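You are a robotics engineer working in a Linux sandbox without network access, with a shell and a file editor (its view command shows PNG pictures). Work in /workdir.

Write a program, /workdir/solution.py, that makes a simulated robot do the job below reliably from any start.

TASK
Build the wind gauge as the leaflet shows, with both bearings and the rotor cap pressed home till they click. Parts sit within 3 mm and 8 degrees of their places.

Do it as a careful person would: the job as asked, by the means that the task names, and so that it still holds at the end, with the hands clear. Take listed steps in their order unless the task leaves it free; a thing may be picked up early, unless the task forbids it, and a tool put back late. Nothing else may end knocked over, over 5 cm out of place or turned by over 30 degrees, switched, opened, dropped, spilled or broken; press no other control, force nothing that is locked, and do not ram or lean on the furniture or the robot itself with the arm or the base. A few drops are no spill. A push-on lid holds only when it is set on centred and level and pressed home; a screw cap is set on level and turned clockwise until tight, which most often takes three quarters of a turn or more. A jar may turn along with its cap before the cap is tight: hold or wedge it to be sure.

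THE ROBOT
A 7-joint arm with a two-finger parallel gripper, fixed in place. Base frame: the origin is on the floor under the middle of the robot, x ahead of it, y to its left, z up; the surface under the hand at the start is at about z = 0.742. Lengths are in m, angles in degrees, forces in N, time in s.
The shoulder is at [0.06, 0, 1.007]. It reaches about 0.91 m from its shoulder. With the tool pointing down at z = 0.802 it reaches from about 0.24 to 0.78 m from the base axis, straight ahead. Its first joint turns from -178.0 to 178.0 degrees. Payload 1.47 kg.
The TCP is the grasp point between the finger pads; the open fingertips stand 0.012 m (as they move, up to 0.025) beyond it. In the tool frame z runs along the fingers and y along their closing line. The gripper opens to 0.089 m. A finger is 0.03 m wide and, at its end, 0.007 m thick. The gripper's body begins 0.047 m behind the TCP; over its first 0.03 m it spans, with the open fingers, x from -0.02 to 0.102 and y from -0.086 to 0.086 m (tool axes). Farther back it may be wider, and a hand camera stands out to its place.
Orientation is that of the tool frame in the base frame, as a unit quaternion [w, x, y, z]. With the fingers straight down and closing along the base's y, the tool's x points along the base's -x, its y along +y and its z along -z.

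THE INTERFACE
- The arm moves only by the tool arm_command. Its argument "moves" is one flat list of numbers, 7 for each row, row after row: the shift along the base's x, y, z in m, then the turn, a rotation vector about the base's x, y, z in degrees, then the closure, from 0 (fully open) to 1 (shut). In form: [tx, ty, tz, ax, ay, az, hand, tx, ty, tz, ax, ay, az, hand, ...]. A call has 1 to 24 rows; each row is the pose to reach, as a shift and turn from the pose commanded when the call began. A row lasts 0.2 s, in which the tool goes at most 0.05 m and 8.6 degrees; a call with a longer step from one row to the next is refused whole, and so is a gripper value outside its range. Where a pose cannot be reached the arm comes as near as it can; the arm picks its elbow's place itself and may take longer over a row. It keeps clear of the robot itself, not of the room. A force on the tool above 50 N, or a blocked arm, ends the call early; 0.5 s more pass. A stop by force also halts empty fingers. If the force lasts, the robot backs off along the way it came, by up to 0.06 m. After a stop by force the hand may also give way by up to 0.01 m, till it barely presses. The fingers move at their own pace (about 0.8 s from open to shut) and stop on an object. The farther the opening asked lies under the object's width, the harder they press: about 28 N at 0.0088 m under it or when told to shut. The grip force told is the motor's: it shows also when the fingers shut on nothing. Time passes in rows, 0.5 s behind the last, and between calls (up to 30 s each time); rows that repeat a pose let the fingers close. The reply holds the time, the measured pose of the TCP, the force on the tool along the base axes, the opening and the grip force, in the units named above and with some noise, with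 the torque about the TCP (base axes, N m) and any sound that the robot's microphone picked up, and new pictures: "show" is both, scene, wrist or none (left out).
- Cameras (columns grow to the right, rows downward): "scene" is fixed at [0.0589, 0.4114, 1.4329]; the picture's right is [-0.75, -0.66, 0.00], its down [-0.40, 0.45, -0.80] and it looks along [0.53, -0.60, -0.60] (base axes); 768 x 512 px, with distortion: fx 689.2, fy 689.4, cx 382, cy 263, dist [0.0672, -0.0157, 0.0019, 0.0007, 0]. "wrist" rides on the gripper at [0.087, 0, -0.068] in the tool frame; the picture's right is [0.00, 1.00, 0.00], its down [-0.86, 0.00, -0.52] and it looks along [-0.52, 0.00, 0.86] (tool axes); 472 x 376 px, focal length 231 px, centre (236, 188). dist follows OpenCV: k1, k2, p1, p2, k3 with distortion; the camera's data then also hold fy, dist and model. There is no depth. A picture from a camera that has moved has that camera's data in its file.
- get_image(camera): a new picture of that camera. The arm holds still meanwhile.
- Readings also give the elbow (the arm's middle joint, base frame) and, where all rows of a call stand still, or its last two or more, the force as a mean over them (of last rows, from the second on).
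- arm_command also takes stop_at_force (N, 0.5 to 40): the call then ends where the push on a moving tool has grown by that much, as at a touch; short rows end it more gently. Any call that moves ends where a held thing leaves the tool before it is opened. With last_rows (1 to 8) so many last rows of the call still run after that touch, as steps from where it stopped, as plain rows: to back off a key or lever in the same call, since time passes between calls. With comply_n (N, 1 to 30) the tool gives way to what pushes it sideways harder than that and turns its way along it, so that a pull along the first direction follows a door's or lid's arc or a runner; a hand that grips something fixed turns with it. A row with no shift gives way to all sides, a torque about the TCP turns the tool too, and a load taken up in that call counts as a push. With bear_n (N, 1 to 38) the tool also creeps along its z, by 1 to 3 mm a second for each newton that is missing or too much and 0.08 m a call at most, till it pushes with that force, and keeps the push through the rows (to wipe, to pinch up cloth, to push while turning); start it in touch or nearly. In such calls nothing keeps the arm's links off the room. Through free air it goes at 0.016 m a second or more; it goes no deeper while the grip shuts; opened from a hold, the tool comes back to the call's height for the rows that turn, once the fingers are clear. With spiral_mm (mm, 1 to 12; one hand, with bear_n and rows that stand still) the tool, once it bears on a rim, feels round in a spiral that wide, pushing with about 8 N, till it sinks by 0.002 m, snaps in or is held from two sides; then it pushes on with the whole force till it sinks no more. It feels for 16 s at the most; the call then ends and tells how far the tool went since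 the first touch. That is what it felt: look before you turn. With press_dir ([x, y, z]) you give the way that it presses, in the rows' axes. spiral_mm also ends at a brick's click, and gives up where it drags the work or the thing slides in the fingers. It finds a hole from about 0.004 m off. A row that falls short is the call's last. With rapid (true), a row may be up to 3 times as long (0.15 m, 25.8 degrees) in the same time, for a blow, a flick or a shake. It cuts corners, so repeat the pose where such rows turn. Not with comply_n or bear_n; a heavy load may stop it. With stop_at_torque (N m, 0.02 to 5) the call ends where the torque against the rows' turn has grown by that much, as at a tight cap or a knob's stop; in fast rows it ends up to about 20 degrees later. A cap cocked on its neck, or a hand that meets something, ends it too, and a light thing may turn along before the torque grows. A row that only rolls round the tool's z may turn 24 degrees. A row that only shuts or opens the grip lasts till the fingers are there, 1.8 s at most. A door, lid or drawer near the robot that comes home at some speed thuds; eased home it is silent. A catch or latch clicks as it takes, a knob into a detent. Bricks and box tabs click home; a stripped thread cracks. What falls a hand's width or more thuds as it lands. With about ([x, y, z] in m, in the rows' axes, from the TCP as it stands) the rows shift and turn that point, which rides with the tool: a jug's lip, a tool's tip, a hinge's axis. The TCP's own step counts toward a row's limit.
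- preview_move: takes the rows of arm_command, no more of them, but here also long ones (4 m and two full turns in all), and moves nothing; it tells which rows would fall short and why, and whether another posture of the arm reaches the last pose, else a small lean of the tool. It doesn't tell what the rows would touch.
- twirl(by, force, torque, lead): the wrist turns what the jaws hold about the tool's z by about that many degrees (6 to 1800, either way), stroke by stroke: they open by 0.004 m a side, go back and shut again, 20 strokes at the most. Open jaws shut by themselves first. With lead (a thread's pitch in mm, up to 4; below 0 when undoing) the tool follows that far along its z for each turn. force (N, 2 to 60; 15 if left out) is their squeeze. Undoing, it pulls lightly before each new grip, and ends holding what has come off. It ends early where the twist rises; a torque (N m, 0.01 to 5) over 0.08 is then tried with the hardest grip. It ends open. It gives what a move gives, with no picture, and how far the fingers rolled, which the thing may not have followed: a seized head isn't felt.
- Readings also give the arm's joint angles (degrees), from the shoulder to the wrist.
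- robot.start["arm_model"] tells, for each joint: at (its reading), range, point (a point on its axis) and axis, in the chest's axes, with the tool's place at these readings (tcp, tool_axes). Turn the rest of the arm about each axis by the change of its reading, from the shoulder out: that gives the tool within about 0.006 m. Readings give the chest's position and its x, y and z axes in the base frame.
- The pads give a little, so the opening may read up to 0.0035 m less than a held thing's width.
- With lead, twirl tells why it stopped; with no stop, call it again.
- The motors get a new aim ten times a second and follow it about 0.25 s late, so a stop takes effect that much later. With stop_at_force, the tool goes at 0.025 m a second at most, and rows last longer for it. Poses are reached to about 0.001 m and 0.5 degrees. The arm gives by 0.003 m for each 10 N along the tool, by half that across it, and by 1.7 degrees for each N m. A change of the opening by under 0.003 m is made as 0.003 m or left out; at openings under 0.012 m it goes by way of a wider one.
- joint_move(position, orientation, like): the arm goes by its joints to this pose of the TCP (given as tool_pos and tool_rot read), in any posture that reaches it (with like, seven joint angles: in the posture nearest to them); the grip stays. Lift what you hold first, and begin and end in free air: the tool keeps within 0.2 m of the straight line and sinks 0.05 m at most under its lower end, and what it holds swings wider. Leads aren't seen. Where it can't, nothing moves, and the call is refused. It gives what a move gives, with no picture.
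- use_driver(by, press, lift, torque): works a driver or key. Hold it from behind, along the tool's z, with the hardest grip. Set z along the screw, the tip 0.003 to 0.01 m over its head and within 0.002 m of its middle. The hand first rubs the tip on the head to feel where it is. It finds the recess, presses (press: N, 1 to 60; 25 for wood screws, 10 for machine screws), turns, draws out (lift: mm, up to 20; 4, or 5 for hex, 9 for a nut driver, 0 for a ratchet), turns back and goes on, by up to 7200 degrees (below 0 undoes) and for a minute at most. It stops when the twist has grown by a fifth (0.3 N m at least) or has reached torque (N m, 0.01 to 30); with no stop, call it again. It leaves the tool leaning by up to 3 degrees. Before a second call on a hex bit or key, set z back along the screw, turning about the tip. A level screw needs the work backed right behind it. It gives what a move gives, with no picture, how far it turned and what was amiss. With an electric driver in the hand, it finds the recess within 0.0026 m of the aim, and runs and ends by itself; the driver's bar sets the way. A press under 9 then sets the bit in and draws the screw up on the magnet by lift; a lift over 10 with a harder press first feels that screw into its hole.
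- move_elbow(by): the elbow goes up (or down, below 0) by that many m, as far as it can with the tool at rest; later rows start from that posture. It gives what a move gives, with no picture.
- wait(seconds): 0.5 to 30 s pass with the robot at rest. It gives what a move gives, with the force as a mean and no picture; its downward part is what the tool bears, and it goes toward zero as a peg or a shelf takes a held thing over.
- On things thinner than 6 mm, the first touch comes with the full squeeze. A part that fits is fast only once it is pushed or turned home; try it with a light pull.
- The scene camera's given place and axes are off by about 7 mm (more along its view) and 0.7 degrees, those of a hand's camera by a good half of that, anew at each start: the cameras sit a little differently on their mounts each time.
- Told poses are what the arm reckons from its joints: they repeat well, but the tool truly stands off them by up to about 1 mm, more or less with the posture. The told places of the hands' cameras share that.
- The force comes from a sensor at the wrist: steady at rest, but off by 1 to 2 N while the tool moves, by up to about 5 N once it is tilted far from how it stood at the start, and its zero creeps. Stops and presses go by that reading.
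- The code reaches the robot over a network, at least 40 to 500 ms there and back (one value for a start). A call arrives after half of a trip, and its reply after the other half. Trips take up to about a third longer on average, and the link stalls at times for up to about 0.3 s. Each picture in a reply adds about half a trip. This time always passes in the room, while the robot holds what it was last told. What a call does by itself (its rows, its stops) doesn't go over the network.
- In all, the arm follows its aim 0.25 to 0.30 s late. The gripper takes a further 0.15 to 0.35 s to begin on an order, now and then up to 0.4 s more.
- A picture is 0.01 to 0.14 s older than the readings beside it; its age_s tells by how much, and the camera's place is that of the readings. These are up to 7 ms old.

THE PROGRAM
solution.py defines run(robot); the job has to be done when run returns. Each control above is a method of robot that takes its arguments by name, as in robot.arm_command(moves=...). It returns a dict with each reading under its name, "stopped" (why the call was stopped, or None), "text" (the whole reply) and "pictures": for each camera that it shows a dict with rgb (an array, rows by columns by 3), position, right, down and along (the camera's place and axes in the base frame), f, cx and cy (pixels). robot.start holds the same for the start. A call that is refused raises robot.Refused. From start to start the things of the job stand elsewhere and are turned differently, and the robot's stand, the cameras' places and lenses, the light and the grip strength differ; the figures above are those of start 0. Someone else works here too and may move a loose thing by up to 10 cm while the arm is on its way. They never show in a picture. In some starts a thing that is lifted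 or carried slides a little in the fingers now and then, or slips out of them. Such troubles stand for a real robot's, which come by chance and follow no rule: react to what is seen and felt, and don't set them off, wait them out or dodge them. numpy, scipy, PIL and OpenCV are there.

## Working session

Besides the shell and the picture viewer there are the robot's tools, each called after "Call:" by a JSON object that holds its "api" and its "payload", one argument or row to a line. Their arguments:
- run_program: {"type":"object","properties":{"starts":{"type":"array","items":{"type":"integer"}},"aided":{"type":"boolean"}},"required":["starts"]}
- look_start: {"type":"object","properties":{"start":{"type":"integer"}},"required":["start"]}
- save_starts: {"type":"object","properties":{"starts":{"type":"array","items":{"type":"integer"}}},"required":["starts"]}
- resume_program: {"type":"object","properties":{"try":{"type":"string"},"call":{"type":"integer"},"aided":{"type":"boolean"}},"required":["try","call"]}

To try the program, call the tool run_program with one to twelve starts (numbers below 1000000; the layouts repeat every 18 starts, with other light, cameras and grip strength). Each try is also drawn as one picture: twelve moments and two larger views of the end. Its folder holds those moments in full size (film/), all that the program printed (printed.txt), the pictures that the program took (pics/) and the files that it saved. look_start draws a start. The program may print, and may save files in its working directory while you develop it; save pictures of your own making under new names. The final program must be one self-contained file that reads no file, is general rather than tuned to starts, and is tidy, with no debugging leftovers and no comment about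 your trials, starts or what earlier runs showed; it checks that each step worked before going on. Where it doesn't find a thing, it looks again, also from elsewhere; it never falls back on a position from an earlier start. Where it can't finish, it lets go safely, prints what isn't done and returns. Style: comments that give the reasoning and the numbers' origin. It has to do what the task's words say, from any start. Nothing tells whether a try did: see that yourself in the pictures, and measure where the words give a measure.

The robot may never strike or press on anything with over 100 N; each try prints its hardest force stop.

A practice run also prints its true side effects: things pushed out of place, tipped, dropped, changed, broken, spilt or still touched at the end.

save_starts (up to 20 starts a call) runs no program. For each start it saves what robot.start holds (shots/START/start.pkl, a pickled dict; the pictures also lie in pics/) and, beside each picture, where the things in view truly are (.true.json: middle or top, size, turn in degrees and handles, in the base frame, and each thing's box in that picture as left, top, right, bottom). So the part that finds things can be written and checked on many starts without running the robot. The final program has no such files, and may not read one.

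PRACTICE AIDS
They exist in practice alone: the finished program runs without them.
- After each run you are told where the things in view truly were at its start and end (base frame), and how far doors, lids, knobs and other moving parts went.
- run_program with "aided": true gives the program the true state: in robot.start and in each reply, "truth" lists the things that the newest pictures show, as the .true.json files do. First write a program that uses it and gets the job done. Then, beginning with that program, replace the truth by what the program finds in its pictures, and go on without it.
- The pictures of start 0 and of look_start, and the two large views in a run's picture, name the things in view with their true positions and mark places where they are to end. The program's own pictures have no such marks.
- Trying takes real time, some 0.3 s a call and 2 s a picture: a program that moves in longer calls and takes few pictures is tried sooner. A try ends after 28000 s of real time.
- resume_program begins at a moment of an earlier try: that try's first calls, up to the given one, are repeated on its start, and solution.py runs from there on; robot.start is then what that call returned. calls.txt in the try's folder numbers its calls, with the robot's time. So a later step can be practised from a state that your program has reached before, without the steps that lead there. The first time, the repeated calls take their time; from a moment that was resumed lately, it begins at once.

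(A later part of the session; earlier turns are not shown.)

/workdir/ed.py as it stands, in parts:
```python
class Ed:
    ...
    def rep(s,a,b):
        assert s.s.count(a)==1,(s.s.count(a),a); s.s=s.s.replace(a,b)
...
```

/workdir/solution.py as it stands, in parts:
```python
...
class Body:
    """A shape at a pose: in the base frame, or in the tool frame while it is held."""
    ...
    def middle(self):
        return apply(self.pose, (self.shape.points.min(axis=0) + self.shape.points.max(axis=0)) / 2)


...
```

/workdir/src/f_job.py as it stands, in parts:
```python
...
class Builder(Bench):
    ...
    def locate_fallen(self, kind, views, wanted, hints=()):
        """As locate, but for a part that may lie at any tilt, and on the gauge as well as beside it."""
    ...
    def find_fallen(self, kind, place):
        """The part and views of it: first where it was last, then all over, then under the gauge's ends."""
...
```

```bash
cd /workdir && sed -n 470,800p src/f_job.py
```

```text
        self.note_pose(name, whole.pose)
        print('  respin', name, round(yaw_of(whole.pose @ inv(pose)), 1), round(support(whole, views, self.mount), 2))  # DBG


class Builder(Bench):
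    def __init__(self, robot):
        super().__init__(robot)
        self.places = {}        # for each kind, where loose ones were seen
        self.taken_from = None  # the held part's pose before it was lifted
        self.gripped = None     # its pose in the fingers at that time
        self.done = []

    # ---- taking a part

    def locate(self, kind, views, wanted):
        leans = (0, -8, 8) if kind is FIN else (0,)  # the fin has that much play in its holder
        rests = [shift(z=self.table + height) @ turn(x=lean) for height in kind.levels for lean in leans]
        return locate(kind, rests, views, self.mount, wanted, self.built.values())

    def find(self, kind):
        """A loose part of that kind and the views that show it: first where one was seen, then all over."""
        for sweep in (None, *SWEEPS):
            if sweep:
                self.survey(sweep)
            if sweep or kind not in self.places:
                found = self.locate(kind, self.overviews, self.on_bench)[:4]
                print('  places', [round(s, 2) for s, _ in found])  # DBG
                # Of like parts the farthest comes first: it needs a lean that only the first seats allow.
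                order = [(score < 0.8 * found[0][0], -np.hypot(*body.middle()[:2]), tuple(body.middle()))
                         for score, body in found if score > 0.35]
                self.places[kind] = [np.array(place) for _, _, place in sorted(order)]
            while self.places[kind]:
                place = self.places[kind].pop(0)
                views = self.look_twice(place)
                found = self.locate(kind, views, around(place, 0.16))
                print('  found', [round(s, 2) for s, _ in found[:5]], end='')  # DBG
                parts = [body for score, body in found if score > max(SEEN, 0.7 * found[0][0])]
                if parts:
                    parts.sort(key=lambda body: -np.hypot(*body.middle()[:2]))
                    self.places[kind][:0] = [body.middle() for body in parts]
                    return min(parts, key=lambda body: apart(body.middle(), place)), views
        raise (Trouble if kind.rests else Hopeless)(f'no upright {kind.name} was found')

    def seated(self, step, held):
        """The tool's pose with the part, held as given, in its seat; and the way out of the seat."""
        seat = self.built[step.parent].pose @ step.seat
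        spare = bearing_of(seat[:3, 3]) - split_pose(seat @ inv(held))[5]  # the turn that would face the camera outward
        if step.kind.period:
            spare -= wrap(spare, step.kind.period)
        return seat @ turn(z=spare) @ inv(held), seat[:3, 2]

    def plan_grasp(self, step, part, views):
        """The tool's pose in the part's frame: as upright as the arm's reach allows, here and at the seat."""
        kind = step.kind
        if kind is SCOOP:
            choices = [(abs(lean), 180, lean) for lean in range(-39, 40, 3)]
        elif kind is FIN:
            choices = [(abs(lean + 6), 180, lean) for lean in range(-24, 13, 3)]
            choices += [(20 + abs(lean), 0, lean) for lean in range(-12, 40, 3)]
        elif kind is VANE:
            choices = [(lean + side ** 2 / 4, side, lean) for lean in range(0, 52, 3) for side in (0, 6, 12, 22)]
        else:
            share, choices = clutter(part, views, self.mount), []
            for off in (0,) if kind is HUB else range(-90, 91, 15):
                side = bearing_of(part.pose[:3, 3]) + off - yaw_of(part.pose)
                cost = abs(off) / 10 + 600 * share(level(part.pose) @ upright(4 * MM * UP, side))
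                choices += [(cost + abs(lean - 9 * (kind is HUB)), side, lean) for lean in range(0, 43, 3)]
        for _, side, lean in sorted(choices):
            # A leaning pad's corner dips, and on the vane's boss that corner has to stay near the middle.
            dip = 0.013 * abs(np.sin(np.radians(lean)))
            pinch = kind.pinch + apply(turn(z=side), [dip * (kind is VANE), 0, dip])
            grasp = tool_pose(pinch, side, lean) @ shift(z=-finger_tip(kind.width))
            ends = level(part.pose) @ grasp, self.seated(step, inv(grasp))[0]
            if any(stretch(shift(z=z) @ tool) > MOST_STRETCH for tool in ends for z in (0, 0.04)):
                continue
            if min(self.clearance(WRIST, tool) for tool in ends) > 13 * MM:
                print('  grasp', round(side), lean, [round(stretch(e), 3) for e in ends], [round(self.clearance(WRIST, e), 3) for e in ends])  # DBG
                return grasp
        raise Trouble(f'the {kind.name} is out of reach')

    def close_on(self, kind, pose, width):
        """Shut the fingers on a part at that pose, and check by their opening that they have it."""
        arm, by_edges = self.arm, kind is FIN and width > FIN.width
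        arm.grip(width - 0.009 if by_edges else 0)  # fingers that shut on nothing there would reach into the ground
        if abs(arm.width - width + 0.5 * MM) > 2 * MM:
            arm.grip(max(arm.width + 4 * MM, width + 0.012))
            raise Trouble(f'the fingers did not close on the {kind.name}')
        arm.holding, self.taken_from = arm.width, pose
        held = inv(arm.tool) @ pose
        self.gripped = held if by_edges else shift(y=-apply(held, kind.waist * UP)[1]) @ held  # the fingers centre it
        self.held = Body(kind.shape, self.gripped, held=True)
        emptied = Body(kind.shape, pose).middle()
        self.places[kind] = [place for place in self.places[kind] if apart(place, emptied) > 0.03]
        inhand(self, kind, self.held, arm.look(), 'grip')  # DBG

    def pick(self, step):
        """Find a part for this step and grip it."""
        arm, kind = self.arm, step.kind
        part, views = self.find(kind)
        truth(arm, kind.name, part.pose)  # DBG
        grasp = self.plan_grasp(step, part, views)
        self.go_over(within_reach(shift(z=0.07) @ level(part.pose) @ grasp, MOST_STRETCH))
        arm.grip(kind.width + 0.018)
        doubt = np.r_[1.5, 1.5, 1.5, np.multiply((1, 1, 2), kind.period > 0)]
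        if kind is FIN:  # from here on it is seen edge-on, which tells nothing of its place within its plane
            doubt *= (0, 1, 0, 1, 0, 1)
        sideways = doubt * (1, 1, 0.07, 1, 1, 1)  # only several views tell a height
        for heights in ((0.03, 0), (0,)):  # it may be moved until the last moment, so look before each move
            views.append(arm.look())
            fit([(part, sideways)], views[-1:], self.mount)
            if likeness(kind, part, views[-1:], self.mount) < 0.3:
                raise Trouble(f'the {kind.name} is not where it was')
            fit([(part, doubt)], views, self.mount)
            fit([(part, sideways)], views[-1:], self.mount, reaches=(3, 2, 2, 1.5))
            print('  near', round(likeness(kind, part, views[-1:], self.mount), 2), end=''); truth(arm, kind.name, part.pose)  # DBG
            for height in heights:
                arm.travel(shift(z=height) @ level(part.pose) @ grasp, stop_at_force=6)
        arm.trim(level(part.pose) @ grasp, 0.4 * MM, 3)
        if kind is VANE and grasp[0, 1] > np.sin(np.radians(15)):
            # So far askew the pads meet the bar and hold badly. Turn the vane in its holder and begin again.
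            arm.grip(0)
            arm.travel(level(part.pose) @ turn(z=12) @ grasp, swing=2)
            self.let_go(kind)
            self.pick(step)
        else:
            self.close_on(kind, level(part.pose), kind.width)

    def track(self, kind, view):
        """Measure anew how the part sits in the fingers, in which it may have slid down by several mm.

        One camera tells a shift along its line of sight badly, so the place as seen from above is kept.
        The fin is seen edge-on, where a slide looks like a shift along it; its depth is felt when it goes in.
        """
        pitch = {FIN: 0.2, SCOOP: 0.4}.get(kind, 1.5)
        doubt = kind.without_spin((0.1, 0.5, 0.1 if kind is FIN else 2, 0.5, pitch, 4 if kind is HUB else 1))
        down = (self.held.pose @ self.held.pivot())[:3, 2]
        starts = [shift(*slide * MM * down) @ self.held.pose @ turn(z=spin)
                  for slide in ((0,) if kind is FIN else (0, 2, 4, 6, 8, -2))
                  for spin in {HUB: (0, -6, 6), VANE: (0, -3, 3)}.get(kind, (0,))]
        fit_best(self.held, starts, doubt, [view], self.mount, self.built.values())
        risen = (inv(self.gripped) @ self.held.pose)[2, 3]  # nothing slides upward, but the grip was 1.5 mm in doubt
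        self.held.pose = self.held.pose @ shift(z=min(1.5 * MM - risen, 0))
        inhand(self, kind, self.held, view, 'over')  # DBG

    # ---- setting it in

    def line_up(self, step):
        """Hover over the seat, measuring part and seat in the same pictures; False if the seat has gone."""
        views = []
        stops = [(0.03, 0), (0.022, 0)] if step.kind is FIN else [(0.02, 0), (0.006, 0)]  # the fin may hang 20 mm low
        if step.kind in (VANE, FIN):  # these hide what they go into, so the first look is from beside and behind it
            stops.insert(0, (stops[0][0], 0.04))
        for gap, aside in stops:
            goal, axis = self.seated(step, self.held.pose)
            away = -aside * (self.built['stand'].pose[:3, 1] + ahead_of(goal))
            self.go_over(shift(*axis * (step.kind.travel + gap) + away) @ goal)
            views.append(self.arm.look())
            if not self.refit_gauge(views, step.parent, [self.held]):
                return False
            self.track(step.kind, views[-1])
        return True

    def insert(self, kind, goal, axis):
        """Feel the part into its seat; True if it went all the way."""
        arm = self.arm
        start = shift(*axis * (kind.travel + (20 if kind is FIN else 2) * MM)) @ goal
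        arm.travel(start)
        arm.trim(start)
        arm.rest(4)
        free = arm.force
        if kind is FIN:
            start = shift(*axis * (kind.travel + 4 * MM)) @ goal
            if not arm.move(start, step=0.7 * MM, stop_at_force=2):
                arm.trim(start)
        out = ''  # DBG
        stuck, deepest = 0, np.inf
        for _ in range(60):
            force = arm.force - free
            push = force @ axis
            side = force - push * axis
            miss = (arm.tool - goal)[:3, 3]
            left = miss @ axis
            out += f' {np.round(miss / MM, 1)}F{force.round(1)}' if np.linalg.norm(force) > 1.2 else ' .'  # DBG
            if push > 3 and left < 1.5 * MM:
                print('  in', out)  # DBG
                return True
            stuck += push > 2.5
            if left < deepest - 0.3 * MM:
                stuck, deepest = 0, left
            if stuck > 4 or left < -8 * MM:
                break
            give = unit(side) * min(0.35 * MM * max(np.linalg.norm(side) - 0.4, 0), 0.7 * MM)
            entered = kind.travel - left > 3 * MM
            down = np.clip(left, 1.2 * MM, 4 * MM) if entered and push < 1 else 1.2 * MM
            arm.nudge(give - axis * (down if push < 3 else 0))
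        print('  FAILED' if left > min(kind.travel / 2, 5 * MM) else '  SHORT', out)  # DBG
        # A part that has slid in the fingers arrives early.
        if kind is FIN:
            return push > 2.5 and (left < 4 * MM or self.in_slot())
        return push > 2.5 and left < min(kind.travel / 2, 5 * MM)

    def in_slot(self):
        """Whether the held fin's tab is in the slot: eased up by half its length, it still cannot move lengthwise."""
        arm, seated = self.arm, self.arm.aim
        along = (seated @ self.held.pose)[:3, 0]
        arm.travel(shift(z=FIN.travel / 2) @ seated)
        arm.rest(3)
        free = arm.force
        for _ in range(7):  # slot and bearing leave about 2 mm of play
            arm.nudge(-0.7 * MM * along)
            print('  slot', (arm.force - free).round(1), end='')  # DBG
            if (arm.force - free) @ along > 1.3:
                arm.travel(seated, step=0.002)
                return True
        return False

    def place(self, step):
        arm, kind = self.arm, step.kind
        arm.travel(shift(z=0.04) @ arm.aim, step=0.006)
        # The chamfers catch 1.2 mm. What the pictures leave most in doubt is the place along the line of sight.
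        pecks = (0, 0), (0, 0), (0, 0), (-1.3, 0), (1.3, 0), (0, 1.3), (0, -1.3), (-2.6, 0), (2.6, 0)
        for count, (ahead, across) in enumerate(pecks):
            if count == 2:  # two misses: the seat may not be where it is thought to be
                self.find_gauge_again()
            if not self.line_up(step):
                self.find_gauge_again()
                continue
            goal, axis = self.seated(step, self.held.pose)
            offset = (ahead * ahead_of(goal) + across * np.cross(ahead_of(goal), UP)) * MM
            if self.insert(kind, shift(*offset) @ goal, axis):
                self.release(kind)
                return
        raise Trouble(f'the {step.name} does not go in')

    def release(self, kind):
        arm = self.arm
        arm.nudge(1.5 * MM * UP)  # takes off the push
        arm.grip(arm.width + 0.012)
        arm.travel(arm.aim @ shift(z=-0.06 if kind is FIN else -0.03), step=0.01)

    def set_down(self, kind, pose):
        goal = pose @ inv(self.held.pose)
        self.go_over(shift(z=0.04) @ goal)
        if kind is FIN and tilt_of(pose) > 45:  # a push would prise a flat fin out of the fingers
            self.arm.travel(goal, step=0.004)
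        else:
            self.insert(kind, goal, UP)
        self.release(kind)

    def let_go(self, kind):
        """Put a part that is still held back where it came from, and take the open hand up."""
        arm = self.arm
        try:
            if arm.holding is not None:
                self.set_down(kind, self.taken_from)
        except Trouble as trouble:
            print(f'Putting the {kind.name} back: {trouble}.')
        if arm.closure == 1:
            arm.grip(arm.width + 0.012)
        self.rise(self.safe_height())
        arm.grip(FULL_WIDTH)

    def sits(self, step, views):
        """Whether the views show the step's part in its seat; if so it is noted as built."""
        kind, parent = step.kind, self.built[step.parent].pose
        seat = parent @ step.seat
        self.built.pop(step.name, None)
        part, doubt, starts = Body(kind.shape, seat), kind.without_spin((2, 2, 1, 3, 3, 5)), [seat]
        if kind in (HUB, VANE):  # these turn freely in their bearings
            starts = [seat @ turn(z=spin) for spin in range(-30, 31, 3)]
        elif kind is SCOOP:  # it droops in its socket, and the round hub tells its own turn only roughly
            starts = [parent @ turn(z=spin) @ step.seat @ turn(y=dip) for spin in range(-9, 10, 3) for dip in (0, 4)]
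        fit_best(part, starts, doubt, views, self.mount, self.built.values())
        fit([(part, doubt)], views, self.mount, self.built.values())
        off = inv(seat) @ part.pose
        score = likeness(kind, part, views, self.mount, self.built.values())
        print('  result', show(off), round(score, 2), end=''); truth(self.arm, step.kind.name, part.pose)  # DBG
        if score > SHOWN and np.linalg.norm(off[:3, 3]) < 3 * MM and tilt_of(off) < (12 if kind is SCOOP else 8):
            if kind is SCOOP:
                self.note_pose(step.parent, parent @ turn(z=yaw_of(off)))
            self.built[step.name] = part
        return step.name in self.built

    def inspect(self, step):
        """Look whether the step's part sits, and if it does not seem to, once more from other sides."""
        self.arm.grip(FULL_WIDTH)
        for side in (0, 80):
            for _ in range(2):
                part = Body(step.kind.shape, self.built[step.parent].pose @ step.seat)
                views = self.look_closely(part.middle(), side)
                if self.refit_gauge(views, step.parent, [part]):
                    break
                self.find_gauge_again()
            if self.sits(step, views):
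                return True
        return False

    def press(self, step):
        """Push a bearing or the cap home with the shut fingertips; True once it has clicked."""
        arm, part = self.arm, self.built[step.name]

        def over(gap):
            top = apply(part.pose, step.kind.top * UP)
            return tool_pose(top + (finger_tip(0) + gap) * UP, bearing_of(top))

        arm.grip(0)
        self.go_over(over(0.03))
        if not self.refit_gauge([arm.look()], 'stand'):
            self.find_gauge_again()
            self.go_over(over(0.03))
        start = over(2 * MM)
        inward, across = unit((SHOULDER - start[:3, 3]) * [1, 1, 0]), self.built['stand'].pose[:3, 1]
        arm.travel(start, step=0.01)
        arm.rest(3)
        free = arm.force
        arm.nudge(-3 * MM * UP)
        for _ in range(12):
            force = arm.force - free
            if 'snap' in ' '.join(arm.sounds) or force[2] > 40 or np.linalg.norm((start - arm.tool)[:3, 3]) > 8 * MM:
                break
            # The loaded arm creeps outward, which is made up for. Along the gauge the fingers do not give way:
            # the housings overhang the plate, and their friction keeps the stand from tipping.
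            arm.nudge(0.15 * MM * (force @ across) * across + (3 if force[2] < 30 else 1.5) * MM * (0.2 * inward - UP))
        print('  press', force.round(0), arm.sounds, ((arm.tool - start)[:3, 3] / MM).round(1))  # DBG
        arm.travel(start, step=0.005)
        arm.travel(shift(z=0.03) @ start)
        return 'snap' in ' '.join(arm.sounds)

    # ---- a part that has fallen

    def locate_fallen(self, kind, views, wanted, hints=()):
```

```bash
cd /workdir && sed -n 800,1115p src/f_job.py; cat offfin.py
```

```text
    def locate_fallen(self, kind, views, wanted, hints=()):
        """As locate, but for a part that may lie at any tilt, and on the gauge as well as beside it."""
        gauge = cKDTree(self.gauge_points())
        tilts = [turn(x=angle) for angle in (0, 25, 52, 90, 135, 155, 180) if angle <= 90 or kind is not BEARING]
        # Table or tray, the stand's plate, arm and housings, a bearing, the rotor.
        floors = self.table + MM * np.array([2, 13, 62, 90, 101, 125])
        if kind is VANE:  # too long to stay on the gauge; on its shaft or its back it tips toward either end
            tilts = [turn(x=roll) for roll in kind.rests] + [turn(y=pitch) for pitch in (-16, 16, 167, 193)]
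            floors = floors[:1] + 3 * MM
        elif kind is FIN:  # it can also stand on a long edge, or lie tipped over in the slot of its holder
            tilts = [turn(x=roll) for roll in kind.rests] + [turn(y=pitch) for pitch in (106, -121, 79, -107)]
            floors = floors[[0, 1, -1]]
        rests = [shift(z=floor - lowest(kind.shape, tilt)) @ tilt
                 for tilt in tilts for floor in floors[floors < self.gauge_top() + 5 * MM]]

        def possible(places):
            borne = (places[:, 2] < self.table + 0.05) | (gauge.query(places, distance_upper_bound=0.03)[0] < 0.03)
            return wanted(places) & borne

        others = self.places[kind] + [body.middle() for body in self.built.values() if body.shape is kind.shape]
        found, doubt = [], (3, 3, 3, 8, 8, 8)
        for score, body in locate(kind, rests, views, self.mount, possible, self.built.values(), doubt, hints):
            shown = max(len(visible_edges(body, view, self.mount)[0]) for view in views) / len(kind.shape.points)
            sunk = lowest(kind.shape, body.pose) < self.table - 0.015
            if shown > 0.35 and not sunk and all(np.linalg.norm(body.middle() - other) > 0.01 for other in others):
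                if kind.tone is black:  # it may lie among dark things, so its tone counts for less than its edges
                    score /= 0.7 if kind is VANE else 1  # the most that its bright shaft and nose allow
                    score = np.cbrt(score * support(body, views, self.mount, self.built.values()) ** 2)
                found.append((score, body))
        print('  fallen', sorted([round(s, 2) for s, _ in found])[:-5:-1], end='')  # DBG
        return sorted(found, key=lambda pair: -pair[0])

    def find_fallen(self, kind, place):
        """The part and views of it: first where it was last, then all over, then under the gauge's ends."""
        if np.linalg.norm(self.gauge_points() - place, axis=1).min() > 0.02:
            place = np.array([*place[:2], self.table])
        ends = [apply(self.built['stand'].pose, [x, 0, 0]) for x in (-0.09, 0.09)]
        searches = [(self.look_round, spot, around(spot, 0.2)) for spot in (place, *ends)]
        searches[1:1] = [(self.survey, sweep, self.on_bench) for sweep in SWEEPS]
        for look, where, wanted in searches:
            views = look(where)
            if where is place:
                self.refit_gauge(views, 'stand')
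            likely = [pair for pair in self.locate_fallen(kind, views, wanted) if pair[0] > SHOWN]
            for _, part in sorted(likely, key=lambda pair: apart(pair[1].middle(), place) - pair[0])[:3]:
                well_seen = where is place and np.linalg.norm(part.middle() - place) < 0.05
                close = views if well_seen else self.look_round(part.middle())
                hints = [part.pose @ shift(z=kind.waist) @ turn(x=roll) @ shift(z=-kind.waist)
                         for roll in (0, -20, 20, 90, 180, 270)]  # rolled over, a part looks much the same
                found = self.locate_fallen(kind, close, around(part.middle(), 0.04), hints)
                score, part = found[0] if found else (0, None)
                if score > (SHOWN if part and np.linalg.norm(part.middle() - place) < 0.01 else SEEN):
                    truth(self.arm, kind.name, part.pose); print('  tilt', round(tilt_of(part.pose)), apply(inv(self.built['stand'].pose), part.middle()).round(3))  # DBG
                    return part, close
        raise Hopeless(f'the {kind.name} was not found again')

    def on_free_spot(self, part):
        return apart(part.middle(), self.free_spot()[:3, 3]) < 0.05

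    def has_room(self, hand, tool):
        way = way_out(tool)
        return (all(stretch(pose) < MOST_STRETCH for pose in way[:4])
                and all(self.clearance(hand, pose) > 2 * MM and self.clearance(WRIST, pose) > 6 * MM for pose in way))

    def approach(self, tool):
        """Go to where the way in along the fingers begins, and return that pose."""
        back = way_out(tool)[3]
        self.go_over(within_reach(at_height(back, max(back[2, 3], self.safe_height())), MOST_STRETCH))
        self.arm.travel(back, stop_at_force=8)
        return back

    def plan_turn(self, kind, part, views, blocked):
        """The width and the tool's pose for taking a fallen part and its pose once laid down, or None."""
        spot, floor = self.free_spot(), lowest(kind.shape, part.pose)
        share, choices = clutter(part, views, self.mount), []
        if kind is FIN:
            ways = ways_to_lay_fin(part.pose, self.built['vane'].pose, spot)
        else:
            ways = ways_to_lay_vane(part.pose) if kind is VANE else ways_to_lay(kind, part.pose)
        for poor, width, grasp, end in ways:
            laid = spot @ end @ inv(grasp) @ part.pose
            side, lean = split_pose(grasp)[5], 180 - tilt_of(grasp)
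            swing = side - bearing_of(grasp[:3, 3])
            if self.on_free_spot(part):
                cost = tilt_of(laid) + abs(swing - 90) / 10  # in the open; a sideways lean suits the wrist best
            else:
                x, y, _ = apply(grasp, finger_tip(width) * UP)
                crowded = share(upright([x, y, floor + 4 * MM], side), width)
                cost = tilt_of(laid) / 9 + lean / 2 + abs(swing) / 30 + 600 * crowded
            cost += 2 * poor + sum(50 * (grasp[:3, 1] @ pose[:3, 1]) ** 8 for pose in blocked)
            cost += sum(50 * np.exp(-np.linalg.norm(rotvec(grasp @ inv(pose))) / 20) for pose in blocked)
            if abs(swing) < 155 and (lean < 65 or abs(swing) > 45):  # a flat hand straight ahead hangs the wrist low
                choices.append((cost, width, grasp, laid))
        hands = {width: hand_shape(width + 0.012) for width in {choice[1] for choice in choices}}
        graze = -2 * MM if kind is FIN else 0  # the fin is drawn off along the face that it lies on
        for cost, width, grasp, laid in sorted(choices, key=lambda choice: choice[0]):
            carried = [tool @ inv(grasp) @ part.pose for tool in way_out(grasp)[1:]]
            if self.has_room(hands[width], grasp) and all(self.clearance(kind.shape, pose) > graze for pose in carried):
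                print('  turn', round(cost), round(width * 1000), split_pose(grasp)[3:].round(), (apply(inv(grasp), part.middle()) / MM).round(), round(tilt_of(laid)))  # DBG
                return width, grasp, laid
        return None

    def drag_fin(self, part, views):
        """Slide a hemmed-in fin by a finger's width toward more room, with the shut fingertips on its middle."""
        arm, share, middle, hand = self.arm, clutter(part, views, self.mount), part.middle(), hand_shape(0)

        def crowded(pull):
            edges = np.mean([share(upright(middle + pull, side), 0) for side in range(0, 180, 45)])
            return edges + apart(middle + pull, self.free_spot()[:3, 3]) / 4

        pull = min((apply(turn(z=azimuth), [0.03, 0, 0]) for azimuth in range(0, 360, 30)), key=crowded)
        for lean, swing in product(range(0, 61, 10), sorted(range(-120, 121, 30), key=abs)):
            tool = tool_pose(middle, bearing_of(middle) + swing, lean) @ shift(0.015 * (lean > 0), 0, -finger_tip(0))
            if self.has_room(hand, tool) and self.has_room(hand, shift(*pull) @ tool):
                break
        else:
            raise Hopeless('the fingers cannot get at the fin')
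        arm.grip(0)
        self.approach(tool)
        if not arm.move(shift(z=4 * MM) @ tool, stop_at_force=6):
            arm.rest(3)
            free = arm.force
            for _ in range(8):
                if (arm.force - free)[2] < 2.5:  # more might drag the tray along
                    arm.nudge(-0.7 * MM * UP)
            print('  turn drag', lean, swing, (pull / MM).round(), (arm.force - free).round(1), end='')  # DBG
            arm.travel(shift(*pull) @ arm.aim, step=0.003)
            print((arm.force - free).round(1))  # DBG
        arm.travel(arm.aim @ shift(z=-0.06), step=0.008)

    def take_fallen(self, kind, part, width, grasp):
        arm, held = self.arm, inv(grasp) @ part.pose
        arm.grip(width + 0.012)
        back = self.approach(grasp)
        try:
            arm.travel(grasp @ shift(z=-0.03), stop_at_force=6)
            fit([(part, (1, 1, 0.3, 0, 0, 0))], [arm.look()], self.mount, self.built.values(), reaches=(3, 2, 2, 1.5))
            truth(arm, kind.name, part.pose)  # DBG
            arm.rest(3)
            grasp, free = part.pose @ inv(held), arm.force
            if arm.move(grasp, stop_at_force=4):  # a tray's rim leaves just enough of a flat part to hold
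                short = apply(inv(arm.tool) @ part.pose, kind.waist * UP)[2] - finger_tip(width)
                if short > 4.5 * MM or width == VANE_SHAFT:
                    raise Trouble('something is in the way of the fingers')
                arm.nudge(-1.5 * MM * grasp[:3, 2])
            self.close_on(kind, part.pose, width)
            arm.nudge(-0.01 * grasp[:3, 2])
            print('  turn weight', (free - arm.force)[2].round(2))  # DBG
            if (free - arm.force)[2] > 1.6:  # a part weighs under 0.5 N, a tray 2.5 N
                arm.nudge(0.01 * grasp[:3, 2])
                arm.grip(width + 0.012)
                raise Trouble('something else was caught in the fingers too')
        finally:
            arm.travel(back, step=0.008)

    def recover(self, kind, place, up):
        """Stand a fallen part upright on the free spot, turning it over as often as it takes.

        A bearing's faces look alike, so up tells which way its upper face is taken to point.
        Hub, vane and fin cannot stand by themselves, so they stay in the hand.
        """
        blocked, before = [], place  # the grasps that failed where the part lay before
        for _ in range(14):
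            part, views = self.find_fallen(kind, place)
            if kind is BEARING and part.pose[:3, 2] @ up < 0:
                part.pose = part.pose @ shift(z=kind.top) @ turn(x=180)
            if kind is HUB:
                spun = [part.pose @ turn(z=spin) for spin in range(0, kind.period, 6)]
                fit_best(part, spun, (1, 1, 1, 3, 3, 5), views, self.mount, self.built.values())
            in_holder = tilt_of(part.pose) < {VANE: 3, FIN: 12}.get(kind, 0)
            if in_holder or (kind.top and tilt_of(part.pose) < 15 and self.on_free_spot(part)):
                self.places[kind].insert(0, part.middle())
                return
            if np.linalg.norm(part.middle() - before) > 0.01:
                blocked = []
            if len(blocked) == 8:
                break
            plan = self.plan_turn(kind, part, views, blocked)
            flat_on_ground = abs(part.pose[2, 1]) > 0.5 and part.middle()[2] < self.table + 0.03
            if kind is FIN and flat_on_ground and (blocked or plan is None):
                self.drag_fin(part, views)
                self.let_go(kind)
                blocked, place = [], part.middle()
                continue
            if plan is None:
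                raise Hopeless(f'the fingers cannot get at the {kind.name}')
            width, grasp, laid = plan
            blocked.append(grasp)
            self.arm.last_held = before = part.middle()
            try:
                self.take_fallen(kind, part, width, grasp)
                blocked, up = [], UP  # should it fall now, either face may end up on top
                if kind in (HUB, VANE, FIN) and tilt_of(laid) < 15:
                    return
                self.set_down(kind, laid)
                self.arm.last_held, up = Body(kind.shape, laid).middle(), laid[:3, 2]
            except Trouble as trouble:
                print(f'Picking up the {kind.name}: {trouble}.')
            self.let_go(kind)
            place = self.arm.last_held
        raise Hopeless(f'the {kind.name} could not be stood upright')

    def place_sideways(self, step):
        """Set in a vane that was taken off its side, and so is held from above and below.

        The level hand has to come from the robot. Hence the vane goes in askew or reversed, and is then turned round.
        """
        x, y, _ = self.seated(step, self.held.pose)[0][:3, 2]
        heading = bearing_of(apply(self.built[step.parent].pose, step.seat[:3, 3])) + LEVEL_HEADING
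        askew = Step(step.name, VANE, step.parent, step.seat @ turn(z=heading - np.degrees(np.arctan2(y, x))))
        self.place(askew)
        self.let_go(VANE)
        if self.inspect(askew):
            self.true_up(step, step)

    # ---- the steps

    def do(self, step):
        """Set the step's part in, see that it sits, and press it home if it has to click."""
        arm, kind = self.arm, step.kind
        arm.sounds = []
        astray, up = None, UP  # astray: about where the part has come to lie, anyhow
        for attempt in range(8):
            try:
                if astray is not None:
                    self.recover(kind, astray, up)
                    astray = None
                if arm.holding is None:
                    arm.last_held = None
                    self.pick(step)
                if kind is VANE and abs(self.held.pose[1, 2]) > 0.7:
                    self.place_sideways(step)
                else:
                    self.place(step)
            except Trouble as trouble:
                print(f'{step.name}: {trouble}.')
                dump(self)  # DBG
                self.let_go(kind)
            if arm.last_held is None:
                if kind.rests and attempt > 0 and astray is None:
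                    astray, self.places[kind] = [*self.places[kind], self.free_spot()[:3, 3]][0], []
            elif not self.inspect(step):
                if kind.rests:
                    astray, up = arm.last_held, UP
                else:
                    self.places[kind].insert(0, arm.last_held)
            elif not kind.top or self.press(step) or self.press(step):
                arm.grip(FULL_WIDTH)
                return
            else:  # a bearing that lies upside down does not click
                print(f'{step.name}: no click, so it is taken out again.')
                arm.grip(FULL_WIDTH)
                astray, up = self.built.pop(step.name).middle(), -UP
        raise Hopeless(f'the {step.name} could not be set in')

    def true_up(self, step, handle):
        """Rotor and vane spin freely. Turn one by the handle step's part if it is not as the leaflet shows."""
        # A degree moves a scoop by 0.9 mm and the fin by 1.3 mm, of the 3 mm allowed; the arm turns to 0.5 degrees.
        for tolerance in np.linspace(1, 2, 12):
            views = self.look_closely(self.family(step.name)[-1].middle())
            if not self.refit_gauge(views, 'stand'):
                self.find_gauge_again()
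                continue
            self.respin(step.name, views)
            pose = self.built[step.name].pose
            # A reversed vane is turned clockwise, so that the camera passes on the side away from the robot.
            off = wrap(yaw_of(self.built['stand'].pose) - yaw_of(pose), step.kind.period)
            off -= 360 * (off > 130)
            print('  true up', step.name, round(off, 1), [round(support(b, views, self.mount, self.built.values()), 2) for b in self.family(step.name)])  # DBG
            if abs(off) < tolerance:
                return views
            part = self.built[handle.name]
            tool = level(part.pose) @ self.plan_grasp(handle, part, views)
            self.arm.grip(handle.kind.width + 0.018)
            self.go_over(within_reach(shift(z=0.07) @ tool, MOST_STRETCH))
            self.arm.travel(tool, stop_at_force=6)
            self.arm.grip(0)
            axle, off = shift(*pose[:3, 3]), np.clip(off, -40, 40)
            self.arm.send([axle @ turn(z=angle) @ inv(axle) @ tool for angle in np.linspace(0, off, 12)])
            self.note_pose(step.name, pose @ turn(z=off))
            self.let_go(handle.kind)
        raise Trouble(f'the {step.name} could not be turned into line')

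    def build(self):
        self.find_stand()
        for step in STEPS:
            print('==', step.name, self.arm.reply['clock'])  # DBG
            self.do(step)
            self.done.append(step)
        for name, handle in (('hub', 'cap'), ('vane', 'vane')):
            views = self.true_up(STEP_NAMED[name], STEP_NAMED[handle])
            for step in STEPS:
                if step.parent == name and not self.sits(step, views) and not self.inspect(step):
                    self.done.remove(step)

    def withdraw(self):
        """Leave the hand empty, open and well clear, over the bare table."""
        waiting = [step.kind for step in STEPS if step not in self.done]
        self.let_go(waiting[0] if waiting else FIN)
        if self.built:
            self.go_over(self.viewpoint(self.free_spot()[:3, 3], 0.44, lean=28))


def run(robot):
    builder = Builder(robot)
    for stage in (builder.build, builder.withdraw):
        try:
            stage()
        except (Trouble, Hopeless) as trouble:
            print(f'Stopped: {trouble}.')
    undone = [step.name for step in STEPS if step not in builder.done]
    print(f'Not done: {", ".join(undone)}.' if undone else 'All parts of the wind gauge are in place.')
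import sys,glob,json,time,pickle
from PIL import Image
from dbgsol import *
def load(d):
    LOG,m=pickle.load(open(d+'/log.pkl','rb')); fs=sorted(glob.glob(d+'/pics/*_wrist.json'),key=lambda f:int(f.split('/')[-1].split('_')[0]))[1:]
    assert len(fs)==len(LOG),(len(fs),len(LOG))
    def V(i):
        j=json.load(open(fs[i])); j['rgb']=np.array(Image.open(fs[i].replace('.json','.png')).convert('RGB'))
        return View(dict(pictures=dict(wrist=j),tool=LOG[i]['tool'],width=LOG[i]['width']))
    return LOG,m,V,fs
def builder(l,m):
    b=Builder.__new__(Builder); b.mount=m; b.built={k:Body(STAND.shape if k=='stand' else STEP_NAMED[k].kind.shape,p) for k,p in l['built'].items()}; b.table=b.built['stand'].pose[2,3]; b.places={FIN:[]}
    class A: reply=l
    b.arm=A; return b
if __name__=='__main__':
    d,t0=sys.argv[1],float(sys.argv[2]); LOG,m,V,fs=load(d)
    ix=[i for i,l in enumerate(LOG) if 'look_round' in l['tag'] and l['clock']>t0][:4]
    b=builder(LOG[ix[0]],m); views=[V(i) for i in ix]
    c=[t['centre'] for i in ix for t in LOG[i]['truth'] if t['name']=='tail fin'][0]; t=time.time()
    f=b.locate_fallen(FIN,views,around(np.array(c),0.2)); print(d[-3:],[fs[i][-14:-11] for i in ix],round(time.time()-t),((f[0][1].middle()-c)/MM).round(1),round(tilt_of(f[0][1].pose)))
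    b.plan_turn(FIN,f[0][1],views,[])
```

```bash
cd /workdir && cat src/d_find.py && cat ed.py mk.py drop6.py
```

```text
# ---------------------------------------------------------------- finding things

DIRECTIONS = 8  # edge directions told apart while searching


def edge_pixels(view):
    """Where the picture has edges, and the direction of the slope there (radians)."""
    smooth = cv2.GaussianBlur(view.rgb, (0, 0), 0.7)
    dx, dy = cv2.Sobel(smooth, cv2.CV_32F, 1, 0), cv2.Sobel(smooth, cv2.CV_32F, 0, 1)
    channel = np.argmax(dx ** 2 + dy ** 2, axis=2)[..., None]
    dx, dy = (np.take_along_axis(d, channel, 2)[..., 0] for d in (dx, dy))
    weakest = 8 * view.faint  # Sobel gives eight times the slope
    edges = cv2.Canny(dx.astype(np.int16), dy.astype(np.int16), weakest, 2 * weakest, L2gradient=True)
    return edges > 0, np.arctan2(dy, dx)


def edge_nearness(view, blur):
    """For each direction, a map of how near an edge of that direction is, less what clutter gives anyway."""
    edges, slope = edge_pixels(view)
    maps = []
    for k in range(DIRECTIONS):
        alike = np.abs(wrap(slope - k * np.pi / DIRECTIONS, np.pi)) < np.pi / DIRECTIONS
        distance = cv2.distanceTransform((~(edges & alike)).astype(np.uint8), cv2.DIST_L2, 3)
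        near = np.exp(-0.5 * (np.minimum(distance, 20) / blur) ** 2)
        maps.append(np.pad((near - 0.7 * cv2.blur(near, (31, 31)))[1:-1, 1:-1], 1))
    return np.array(maps)


# Tones: maps that are above zero wherever a thing of that colour could be, and higher where it is likelier.
# Light, colour cast and table differ too much for more than such loose bounds.

def black(view):
    smooth = cv2.blur(view.rgb, (2, 2)) + 5
    grey = smooth.max(axis=2)
    around = cv2.morphologyEx(grey, cv2.MORPH_CLOSE, np.ones((55, 55), np.uint8))
    return np.log(0.8 * cv2.blur(around, (41, 41)) / grey) - np.ptp(smooth, axis=2) / 100


def orange(view):
    r, g, b = np.moveaxis(view.rgb + 10, -1, 0)
    return np.minimum(np.log(r / g) - 0.12, np.log(r / b) - 0.3)


def pale(view):
    return (view.rgb.min(axis=2) - 20) / (view.rgb.max(axis=2) + 1) - 0.35


def steel(view):
    """Steel mirrors whatever is around it."""
    return np.ones(view.rgb.shape[:2])


def in_sight(points, camera, scene):
    """Which points none of the scene's bodies hides from the camera."""
    seen = np.ones(len(points), bool)
    for body in scene:
        seen &= ~body.shape.hides(apply(inv(body.pose), points), apply(inv(body.pose), camera[:3, 3]), -0.5 * MM)
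    return seen


def silhouette(shape, pose, view, mount):
    picture = np.zeros(view.rgb.shape[:2], np.uint8)
    for _, corners in shape.solids:
        ahead = apply(inv(view.camera @ mount) @ pose, corners)
        if ahead[:, 2].min() > 0.01:
            cv2.fillConvexPoly(picture, cv2.convexHull(np.rint(view.pixels(ahead)).astype(np.int32)), 1)
    return picture


def contrast(kind, body, views, mount, scene):
    """From 0 to 1, how far a black or orange thing's tone stands out from what lies around it."""
    ranks = []
    for view in views:
        tone, own = kind.tone(view), silhouette(body.shape, body.pose, view, mount)
        free = cv2.dilate(silhouette(view.hand, view.tool, view, mount), np.ones((7, 7))) == 0
        rim = np.sort(tone[free & (cv2.dilate(own, np.ones((11, 11))) > cv2.dilate(own, np.ones((5, 5))))])
        if len(rim) > 20 and in_sight([body.middle()], view.camera, scene).all():
            ranks.extend(np.searchsorted(rim, tone[free & (own > 0)] - 0.1) / len(rim))
    return float(np.clip((np.mean(ranks) - 0.2) / 0.6, 0, 1)) if ranks else 0.5


def seal_contrast(body, views, mount):
    """From 0 to 1, how much redder a bearing's seal is than the steel rings on both sides of it."""
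    spokes = np.array([turn(z=angle)[:3, 0] for angle in range(0, 360, 15)])
    excess = [0.0]
    for view in views:
        to_camera = inv(view.camera @ mount) @ body.pose
        face = 0.014 * UP * (inv(to_camera)[2, 3] > 0)
        rings = np.array([view.pixels(apply(to_camera, face + radius * MM * spokes)) for radius in (10.1, 6.3, 13.7)])
        if view.inside(rings, 1).all():
            r, g, _ = np.moveaxis(view.colours(rings) + 10, -1, 0)
            seal, inner, outer = np.log(r / g)
            excess.append(np.median(seal - np.maximum(inner, outer)))
    return float(np.clip(0.3 + max(excess) / 0.06, 0, 1))


def likeness(kind, body, views, mount, scene=()):
    """From 0 to 1, how well the views bear out that such a thing lies there, by edges and colour."""
    score = support(body, views, mount, scene)
    if kind.tone is steel:
        return score * seal_contrast(body, views, mount)
    return score if kind.tone is pale else score * contrast(kind, body, views, mount, scene)


def search(kind, rests, view, mount, wanted, stride=2, count=8):
    """The likeliest poses of a thing that lies as in one of rests, but turned and at any of the wanted places."""
    camera, nearness, mask = view.camera @ mount, edge_nearness(view, 0.8 * stride), kind.tone(view) > 0
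    eye, last, anchor = camera[:3, 3], np.array(mask.shape[::-1]) - 1, kind.spots[0]
    pixels = np.argwhere((mask > silhouette(view.hand, view.tool, view, mount))[::stride, ::stride])[:, ::-1] * stride
    rays = np.c_[(pixels - view.centre) / view.f, np.ones(len(pixels))] @ camera[:3, :3].T
    tiles = (pixels // (32 * stride)) @ [1, 100]  # within a tile of the picture, the same edges are in sight
    radius = np.linalg.norm(kind.shape.points - anchor, axis=1).max()

    def lookup(points, pose, group):
        ahead = apply(inv(camera), group)[:, None] + (points - anchor) @ pose[:3, :3].T @ camera[:3, :3]
        return np.moveaxis(np.clip(np.rint(view.pixels(ahead)), 0, last).astype(int), -1, 0)

    def best_in(group, pose):
        columns, rows = lookup(kind.spots, pose, group)
        group = group[mask[rows, columns].mean(axis=1) > 0.7]
        if len(group) == 0:
            return 0, pose
        body = Body(kind.shape, shift(*group[len(group) // 2] - apply(pose, anchor)) @ pose)
        _, points, _, normals = visible_edges(body, view, mount)
        if len(points) < 30:
            return 0, pose
        directions = np.rint(np.arctan2(*normals.T[::-1]) * DIRECTIONS / np.pi).astype(int) % DIRECTIONS
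        for number in (24, 120):  # a few points sort out most places
            some = np.linspace(0, len(points) - 1, number).astype(int)
            columns, rows = lookup(points[some], pose, group)
            scores = nearness[directions[some], rows, columns].mean(axis=1)
            group = group[np.argsort(-scores)[:60]]
        return scores.max(), shift(*group[0] - apply(pose, anchor)) @ pose

    found = []
    for rest in rests:
        places = eye + rays * (apply(rest, anchor)[2] - eye[2]) / np.minimum(rays[:, 2:], -0.01)
        keep = wanted(places)
        period = kind.period if abs(rest[2, 2]) > 0.99 else 360
        yaws = np.arange(0, max(period, 1), np.degrees(7 * MM / radius))  # no edge is missed by more than 3.5 mm
        for tile in np.unique(tiles[keep]):
            group = places[keep & (tiles == tile)]
            found += [best_in(group, turn(z=yaw) @ rest) for yaw in yaws]
    best = []
    for score, pose in sorted(found, key=lambda pair: -pair[0]):
        if score < 0.25 or len(best) == count:
            break
        near = [other for other in best if np.linalg.norm(apply(pose, anchor) - apply(other, anchor)) < 0.02]
        if len(near) < 4:  # a few variants of each find, for the fit to choose from
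            best.append(pose)
    return best


def overlap(a, b):
    """Whether two finds claim the same room, so that only one of them can be real."""
    cores = np.vstack([(corners + corners.mean(axis=0)) / 2 for _, corners in b.shape.solids])
    return np.linalg.norm(a.middle() - b.middle()) < 0.025 or a.shape.distance(apply(inv(a.pose) @ b.pose, cores)) < 0


def locate(kind, rests, views, mount, wanted, scene=(), doubt=(3, 3, 0.5, 0.5, 0.5, 6), hints=()):
    """All things of that kind that the views may show, as pairs of likeness and body, the best first."""
    found = []
    for poses in (hints, *(search(kind, rests, view, mount, wanted, count=28) for view in views)):
        for pose in poses:
            body = Body(kind.shape, pose)
            fit([(body, kind.without_spin(doubt))], views, mount, scene)
            found.append((likeness(kind, body, views, mount, scene), body))
    best = []
    for score, body in sorted(found, key=lambda pair: -pair[0]):
        if not any(overlap(other, body) for _, other in best):
            best.append((score, body))
    return best




def clutter(part, views, mount):
    """A measure of what lies where the fingers would go: the share of edges there, for fingers along a frame's y."""
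    footprint = np.array([(x, y, 0) for x in range(-18, 19, 2) for y in range(-60, 61, 2) if abs(y) > 22]) * MM
    weights = np.where(np.abs(footprint[:, 1]) < 0.034, 3, 1)  # the fingertips go lowest
    maps = []
    for view in views:
        edges = cv2.blur(edge_pixels(view)[0].astype(np.float32), (3, 3))
        edges[cv2.dilate(silhouette(part.shape, part.pose, view, mount), np.ones((7, 7))) > 0] = 0
        maps.append(edges)

    def share(frame, width=0.030):
        points = footprint + np.sign(footprint) * [0, width / 2 - 0.015, 0]
        pixels = [view.pixels(apply(inv(view.camera @ mount) @ frame, points)) for view in views]
        return np.mean([np.average(map_coordinates(edges, at.T[::-1], order=1), weights=weights)
                        for edges, at in zip(maps, pixels)])
    return share


class Ed:
    def __init__(s,p): s.p='/workdir/src/'+p; s.s=open(s.p).read()
    def __enter__(s): return s
    def __exit__(s,t,*a):
        if t is None: open(s.p,'w').write(s.s)
    def rep(s,a,b):
        assert s.s.count(a)==1,(s.s.count(a),a); s.s=s.s.replace(a,b)
    def between(s,a,b,new):
        i=s.s.index(a); j=s.s.index(b,i) if b else len(s.s); s.s=s.s[:i]+new+s.s[j:]
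import re,sys,glob
mode=sys.argv[1]
s=''.join(open(f).read() for f in sorted(glob.glob('/workdir/src/[a-f]_*.py')))
if mode=='final':
    s='\n'.join(l for l in s.split('\n') if not l.endswith('# DBG'))
    s=re.sub(r'\n{4,}','\n\n\n',s).rstrip()+'\n'
else:
    s+=open('/workdir/src/x_dbg.py').read()
    for extra in sys.argv[2:]: s+=open('/workdir/'+extra).read()
compile(s,'solution.py','exec')
open('/workdir/solution.py','w').write(s)


_line=Builder.line_up; DROPPED=set()
def line(self,step):
    if step.kind is FIN and step.name not in DROPPED:
        DROPPED.add(step.name); arm=self.arm
        rng=np.random.default_rng(int(arm.reply['clock']*10))
        goal,axis=self.seated(step,self.held.pose)
        goal=shift(*-0.04*(self.built['stand'].pose[:3,1]+ahead_of(goal)))@goal
        h=self.safe_height(); u=rng.uniform(0,1.5)
        self.rise(arm.aim[2,3]+(h-arm.aim[2,3])*min(u,1))
        if u>1:
            a,c=split_pose(arm.aim),split_pose(within_reach(at_height(goal,h),MOST_STRETCH))
            arm.travel(join_pose(a+(c-a)*(u-1)*2))
        arm.grip(0.03); arm.rest(5); arm.grip(0)
        raise Trouble('SIMULATED DROP')
    return _line(self,step)
Builder.line_up=line
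STEPS[:]=[STEPS[0],STEPS[1],STEPS[7],STEPS[8]]
def build(self):
    self.find_stand()
    for step in STEPS:
        print('==',step.name,self.arm.reply['clock']); self.do(step); self.done.append(step)
Builder.build=build
```

```bash
cd /workdir && cat src/e_arm.py; cat summ.sh story.sh finstory.sh
```

```text
# ---------------------------------------------------------------- moving the arm

FULL_WIDTH = 0.0888


class Trouble(Exception):
    """A step did not go as planned."""


class Hopeless(Exception):
    """Trying the step again would not help."""


def tool_pose(position, side, lean=0.0):
    """Fingers down with the camera toward the azimuth side; lean swings the fingertips that way."""
    return shift(*position) @ turn(z=side) @ turn(y=-lean) @ turn(x=180)


def bearing_of(position):
    return np.degrees(np.arctan2(position[1] - SHOULDER[1], position[0] - SHOULDER[0]))


def stretch(tool):
    """The distance from shoulder to wrist that a tool pose needs; the arm model allows 0.648 m.

    The wrist lies 0.247 m behind the TCP and 0.076 m off the tool's axis, on whichever side is nearest.
    """
    axis = tool[:3, 2]
    reach = tool[:3, 3] - 0.247 * axis - SHOULDER
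    return np.hypot(reach @ axis, np.linalg.norm(reach - axis * (reach @ axis)) - 0.076)


def split_pose(tool):
    """Position, lean (a rotation vector) and roll, for moves that never cross the last joint's stop.

    That stop is met with the camera turned toward the shoulder, so the roll is counted from the far side.
    """
    axis = np.cross(-UP, tool[:3, 2])
    lean = unit(axis) * np.degrees(np.arctan2(np.linalg.norm(axis), -tool[2, 2]))
    outward = bearing_of(tool[:3, 3])
    side = outward + wrap(yaw_of(turn(*-lean) @ tool @ turn(x=180)) - outward)
    return np.r_[tool[:3, 3], lean[:2], side]


def join_pose(values):
    return shift(*values[:3]) @ turn(*values[3:5]) @ turn(z=values[5]) @ turn(x=180)


def lies_level(tool):
    return tilt_of(tool) < 100


class Arm:
    """Moves to absolute poses, and keeps track of the commanded pose that the rows count from."""

    def __init__(self, robot):
        self.robot = robot
        self.sounds = []
        self.holding = None    # the opening at which a part was gripped
        self.last_held = None  # where the hand was when it last had a part
        self.closure = 1 - min(robot.start['width'] / FULL_WIDTH, 1.0)
        self._read(robot.start)
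        self.aim = self.tool.copy()
        self.lens = inv(self.tool) @ View(self.reply).camera

    def _read(self, reply):
        w, x, y, z = reply['tool_rot']
        self.tool = shift(*reply['tool_pos'])
        self.tool[:3, :3] = Rotation.from_quat([x, y, z, w]).as_matrix()
        self.width = reply['width']
        self.force = np.array(reply.get('mean force', reply['ft_force']))
        self.reply = dict(reply, tool=self.tool)
        if reply.get('heard'):
            self.sounds.append(str(reply['heard']))

    def _call(self, control, **arguments):
        try:
            self._read(control(**arguments))
        except self.robot.Refused as refusal:
            raise Trouble(f'a move was refused ({refusal})') from refusal

    def send(self, poses, **options):
        """Run one row for each pose; True if a force or a lost part ended the call early."""
        rows = [[*(pose - self.aim)[:3, 3], *rotvec(pose @ inv(self.aim)), self.closure] for pose in poses]
        self._call(self.robot.arm_command, moves=[float(x) for row in rows for x in row], **options)
        stopped = bool(self.reply['stopped'])
        short = 'out of reach' in self.reply['text']
        self.aim = self.tool.copy() if stopped or short else poses[-1].copy()
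        if self.holding is not None:
            self.last_held = apply(self.tool, [0, 0, 0.02])
            if self.width < self.holding - min(3 * MM, self.holding / 2):
                self.holding = None
                raise Trouble('the part slipped out of the fingers')
        if stopped and 'blocked' in self.reply['stopped']:
            raise Trouble('the arm was blocked')
        if short and not stopped and np.linalg.norm((poses[-1] - self.tool)[:3, 3]) > 3 * MM:
            raise Trouble('a pose is out of reach')
        return stopped

    def move(self, goal, step=0.04, swing=8.0, **options):
        """Go straight to the goal in rows of at most step m and swing degrees; True if stopped on the way."""
        a, b = split_pose(self.aim), split_pose(goal)
        rows = int(max(np.linalg.norm((b - a)[:3]) / step, 1.05 * np.linalg.norm((b - a)[3:]) / swing)) + 1
        while True:
            poses = [join_pose(a + (b - a) * k / rows) for k in range(rows + 1)]
            if all(np.linalg.norm(rotvec(p @ inv(q))) < 8.5 for p, q in zip(poses, poses[1:])):
                break
            rows += 1
        return any(self.send(poses[k:k + 24], **options) for k in range(1, rows + 1, 24))

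    def travel(self, goal, **options):
        """A move through what should be free air."""
        if self.move(goal, **options):
            raise Trouble('a move was stopped: ' + self.reply['stopped'])

    def rest(self, rows=2, **options):
        self.send([self.aim] * rows, **options)

    def nudge(self, by):
        """A small shift that ends at rest, so that the force reading is a steady mean."""
        return self.send([shift(*by) @ self.aim] * 3)

    def trim(self, goal, tolerance=0.25 * MM, tries=5):
        """Bring the measured pose sideways onto the goal; the joints move in steps worth up to 0.8 mm."""
        for _ in range(tries):
            miss = (goal - self.tool)[:3, 3] * [1, 1, 0]
            if np.linalg.norm(miss) < tolerance:
                return
            self.send([shift(*0.7 * miss) @ self.aim])

    def grip(self, width):
        self.holding = None
        self.closure = float(np.clip(1 - width / FULL_WIDTH, 0, 1))
        self.rest(3)

    def look(self):
        self.rest(1, show='wrist')
        return View(self.reply)

    def twisted(self):
        """Whether the elbow has drifted far to one side or the forearm has rolled over; both lead to joint stops."""
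        angles = self.reply['joint angles']
        return abs(angles[2]) > 38 or abs(angles[4]) > 100

    def swing_to(self, goal):
        """Go by the joints to the goal, with the elbow up and the last joint in the middle of its range."""
        x, y, z, w = Rotation.from_matrix(goal[:3, :3]).as_quat()
        like = [float(bearing_of(goal[:3, 3])), 0, 0, 100, 0, 70, 0]
        self._call(self.robot.joint_move, position=goal[:3, 3].tolist(), orientation=[w, x, y, z], like=like)
        self.aim = self.tool.copy()


#!/bin/bash
# summ.sh NNN : short story of each try
for d in runs/$1_*; do echo -n "## ${d##*start}: "; awk '/^==/{h=$0; next} /^(DONE|TROUBLE|CRASH)|^[A-Za-z ]+: |^The |^Not|!!|FAILED/{ if(h){printf "%s | ",h; h=""}; s=$0; sub(/FAILED.*/,"FAILED",s); sub(/stopped in row/,"row",s); sub(/the force on the tool changed.*/,"force",s); gsub(/ +/," ",s); printf "%s | ",substr(s,1,170)} END{print ""}' $d/printed.txt; done
#!/bin/bash
# story.sh file : the recovery lines only
grep -v '^      D' $1 | grep -E '^==|fallen|  turn|^  tilt|^[A-Za-z ]+: |!!|FAILED|SHORT|press|DONE|TROUBLE|CRASH|Error|line [0-9]' | sed -E 's/ +/ /g; s/.*(press .*)/ \1/; s/\(the readings.*//; s/None stopped in row.*asked.*/touch/; s/(FAILED|SHORT).*(\[[^]]*\]F\[[^]]*\])$/\1 \2/; s/fallen \[([0-9.]+)(, [0-9.]+)?[^]]*\]/f\1\2/g; s/ -?0\.0$//; /thud None/d' | cut -c1-${2:-200} | tr '\n' '|' | sed 's/|==/\n==/g; s/| f/\n f/g'; echo
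#!/bin/bash
for d in "$@"; do echo "## ${d##*start}"; sed -n '/SIMULATED/,$p' $d/printed.txt > /tmp/p.txt; ./story.sh /tmp/p.txt 130 | sed -E 's/ stand [0-9.]+ [0-9] \[[^]]*\]/\n/g; s/T tilt [0-9]+ err/e/g; s/Picking up the fin: //g; s/the fingers //g; s/None stopped in row [0-9]+: the held thing left[^|]*/LEFT/g' | cut -c1-250 | head -${N:-12}; done
```

```bash
cd /workdir && cat > e12.py <<'EOF'
from ed import Ed
with Ed('f_job.py') as e:
    e.rep('''    def find_fallen(self, kind, place):
        """The part and views of it: first where it was last, then all over, then under the gauge's ends."""
''','''    def find_fallen(self, kind, place, expected):
        """The part and views of it: first where it was last, then all over, then under the gauge's ends.

        The expected poses are tried along with those that the search turns up.
        """
''')
    e.rep("for pair in self.locate_fallen(kind, views, wanted) if","for pair in self.locate_fallen(kind, views, wanted, expected) if")
    e.rep('''        blocked, before = [], place  # the grasps that failed where the part lay before
        for _ in range(14):
            part, views = self.find_fallen(kind, place)
''','''        blocked, before = [], place  # the grasps that failed where the part lay before
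        expected = []
        for _ in range(14):
            part, views = self.find_fallen(kind, place, expected)
            expected = []
''')
    e.rep("self.arm.last_held, up = Body(kind.shape, laid).middle(), laid[:3, 2]","self.arm.last_held, up, expected = Body(kind.shape, laid).middle(), laid[:3, 2], [laid]")
EOF
PYTHONPATH=. python3 e12.py && python3 mk.py final && cp solution.py final_v8.py && grep -c 'DBG\|SIMULATED\|truth\|pickle' solution.py; awk 'length>120' solution.py; wc -l solution.py; python3 mk.py debug drop6.py
```

```text
0
1857 solution.py
```

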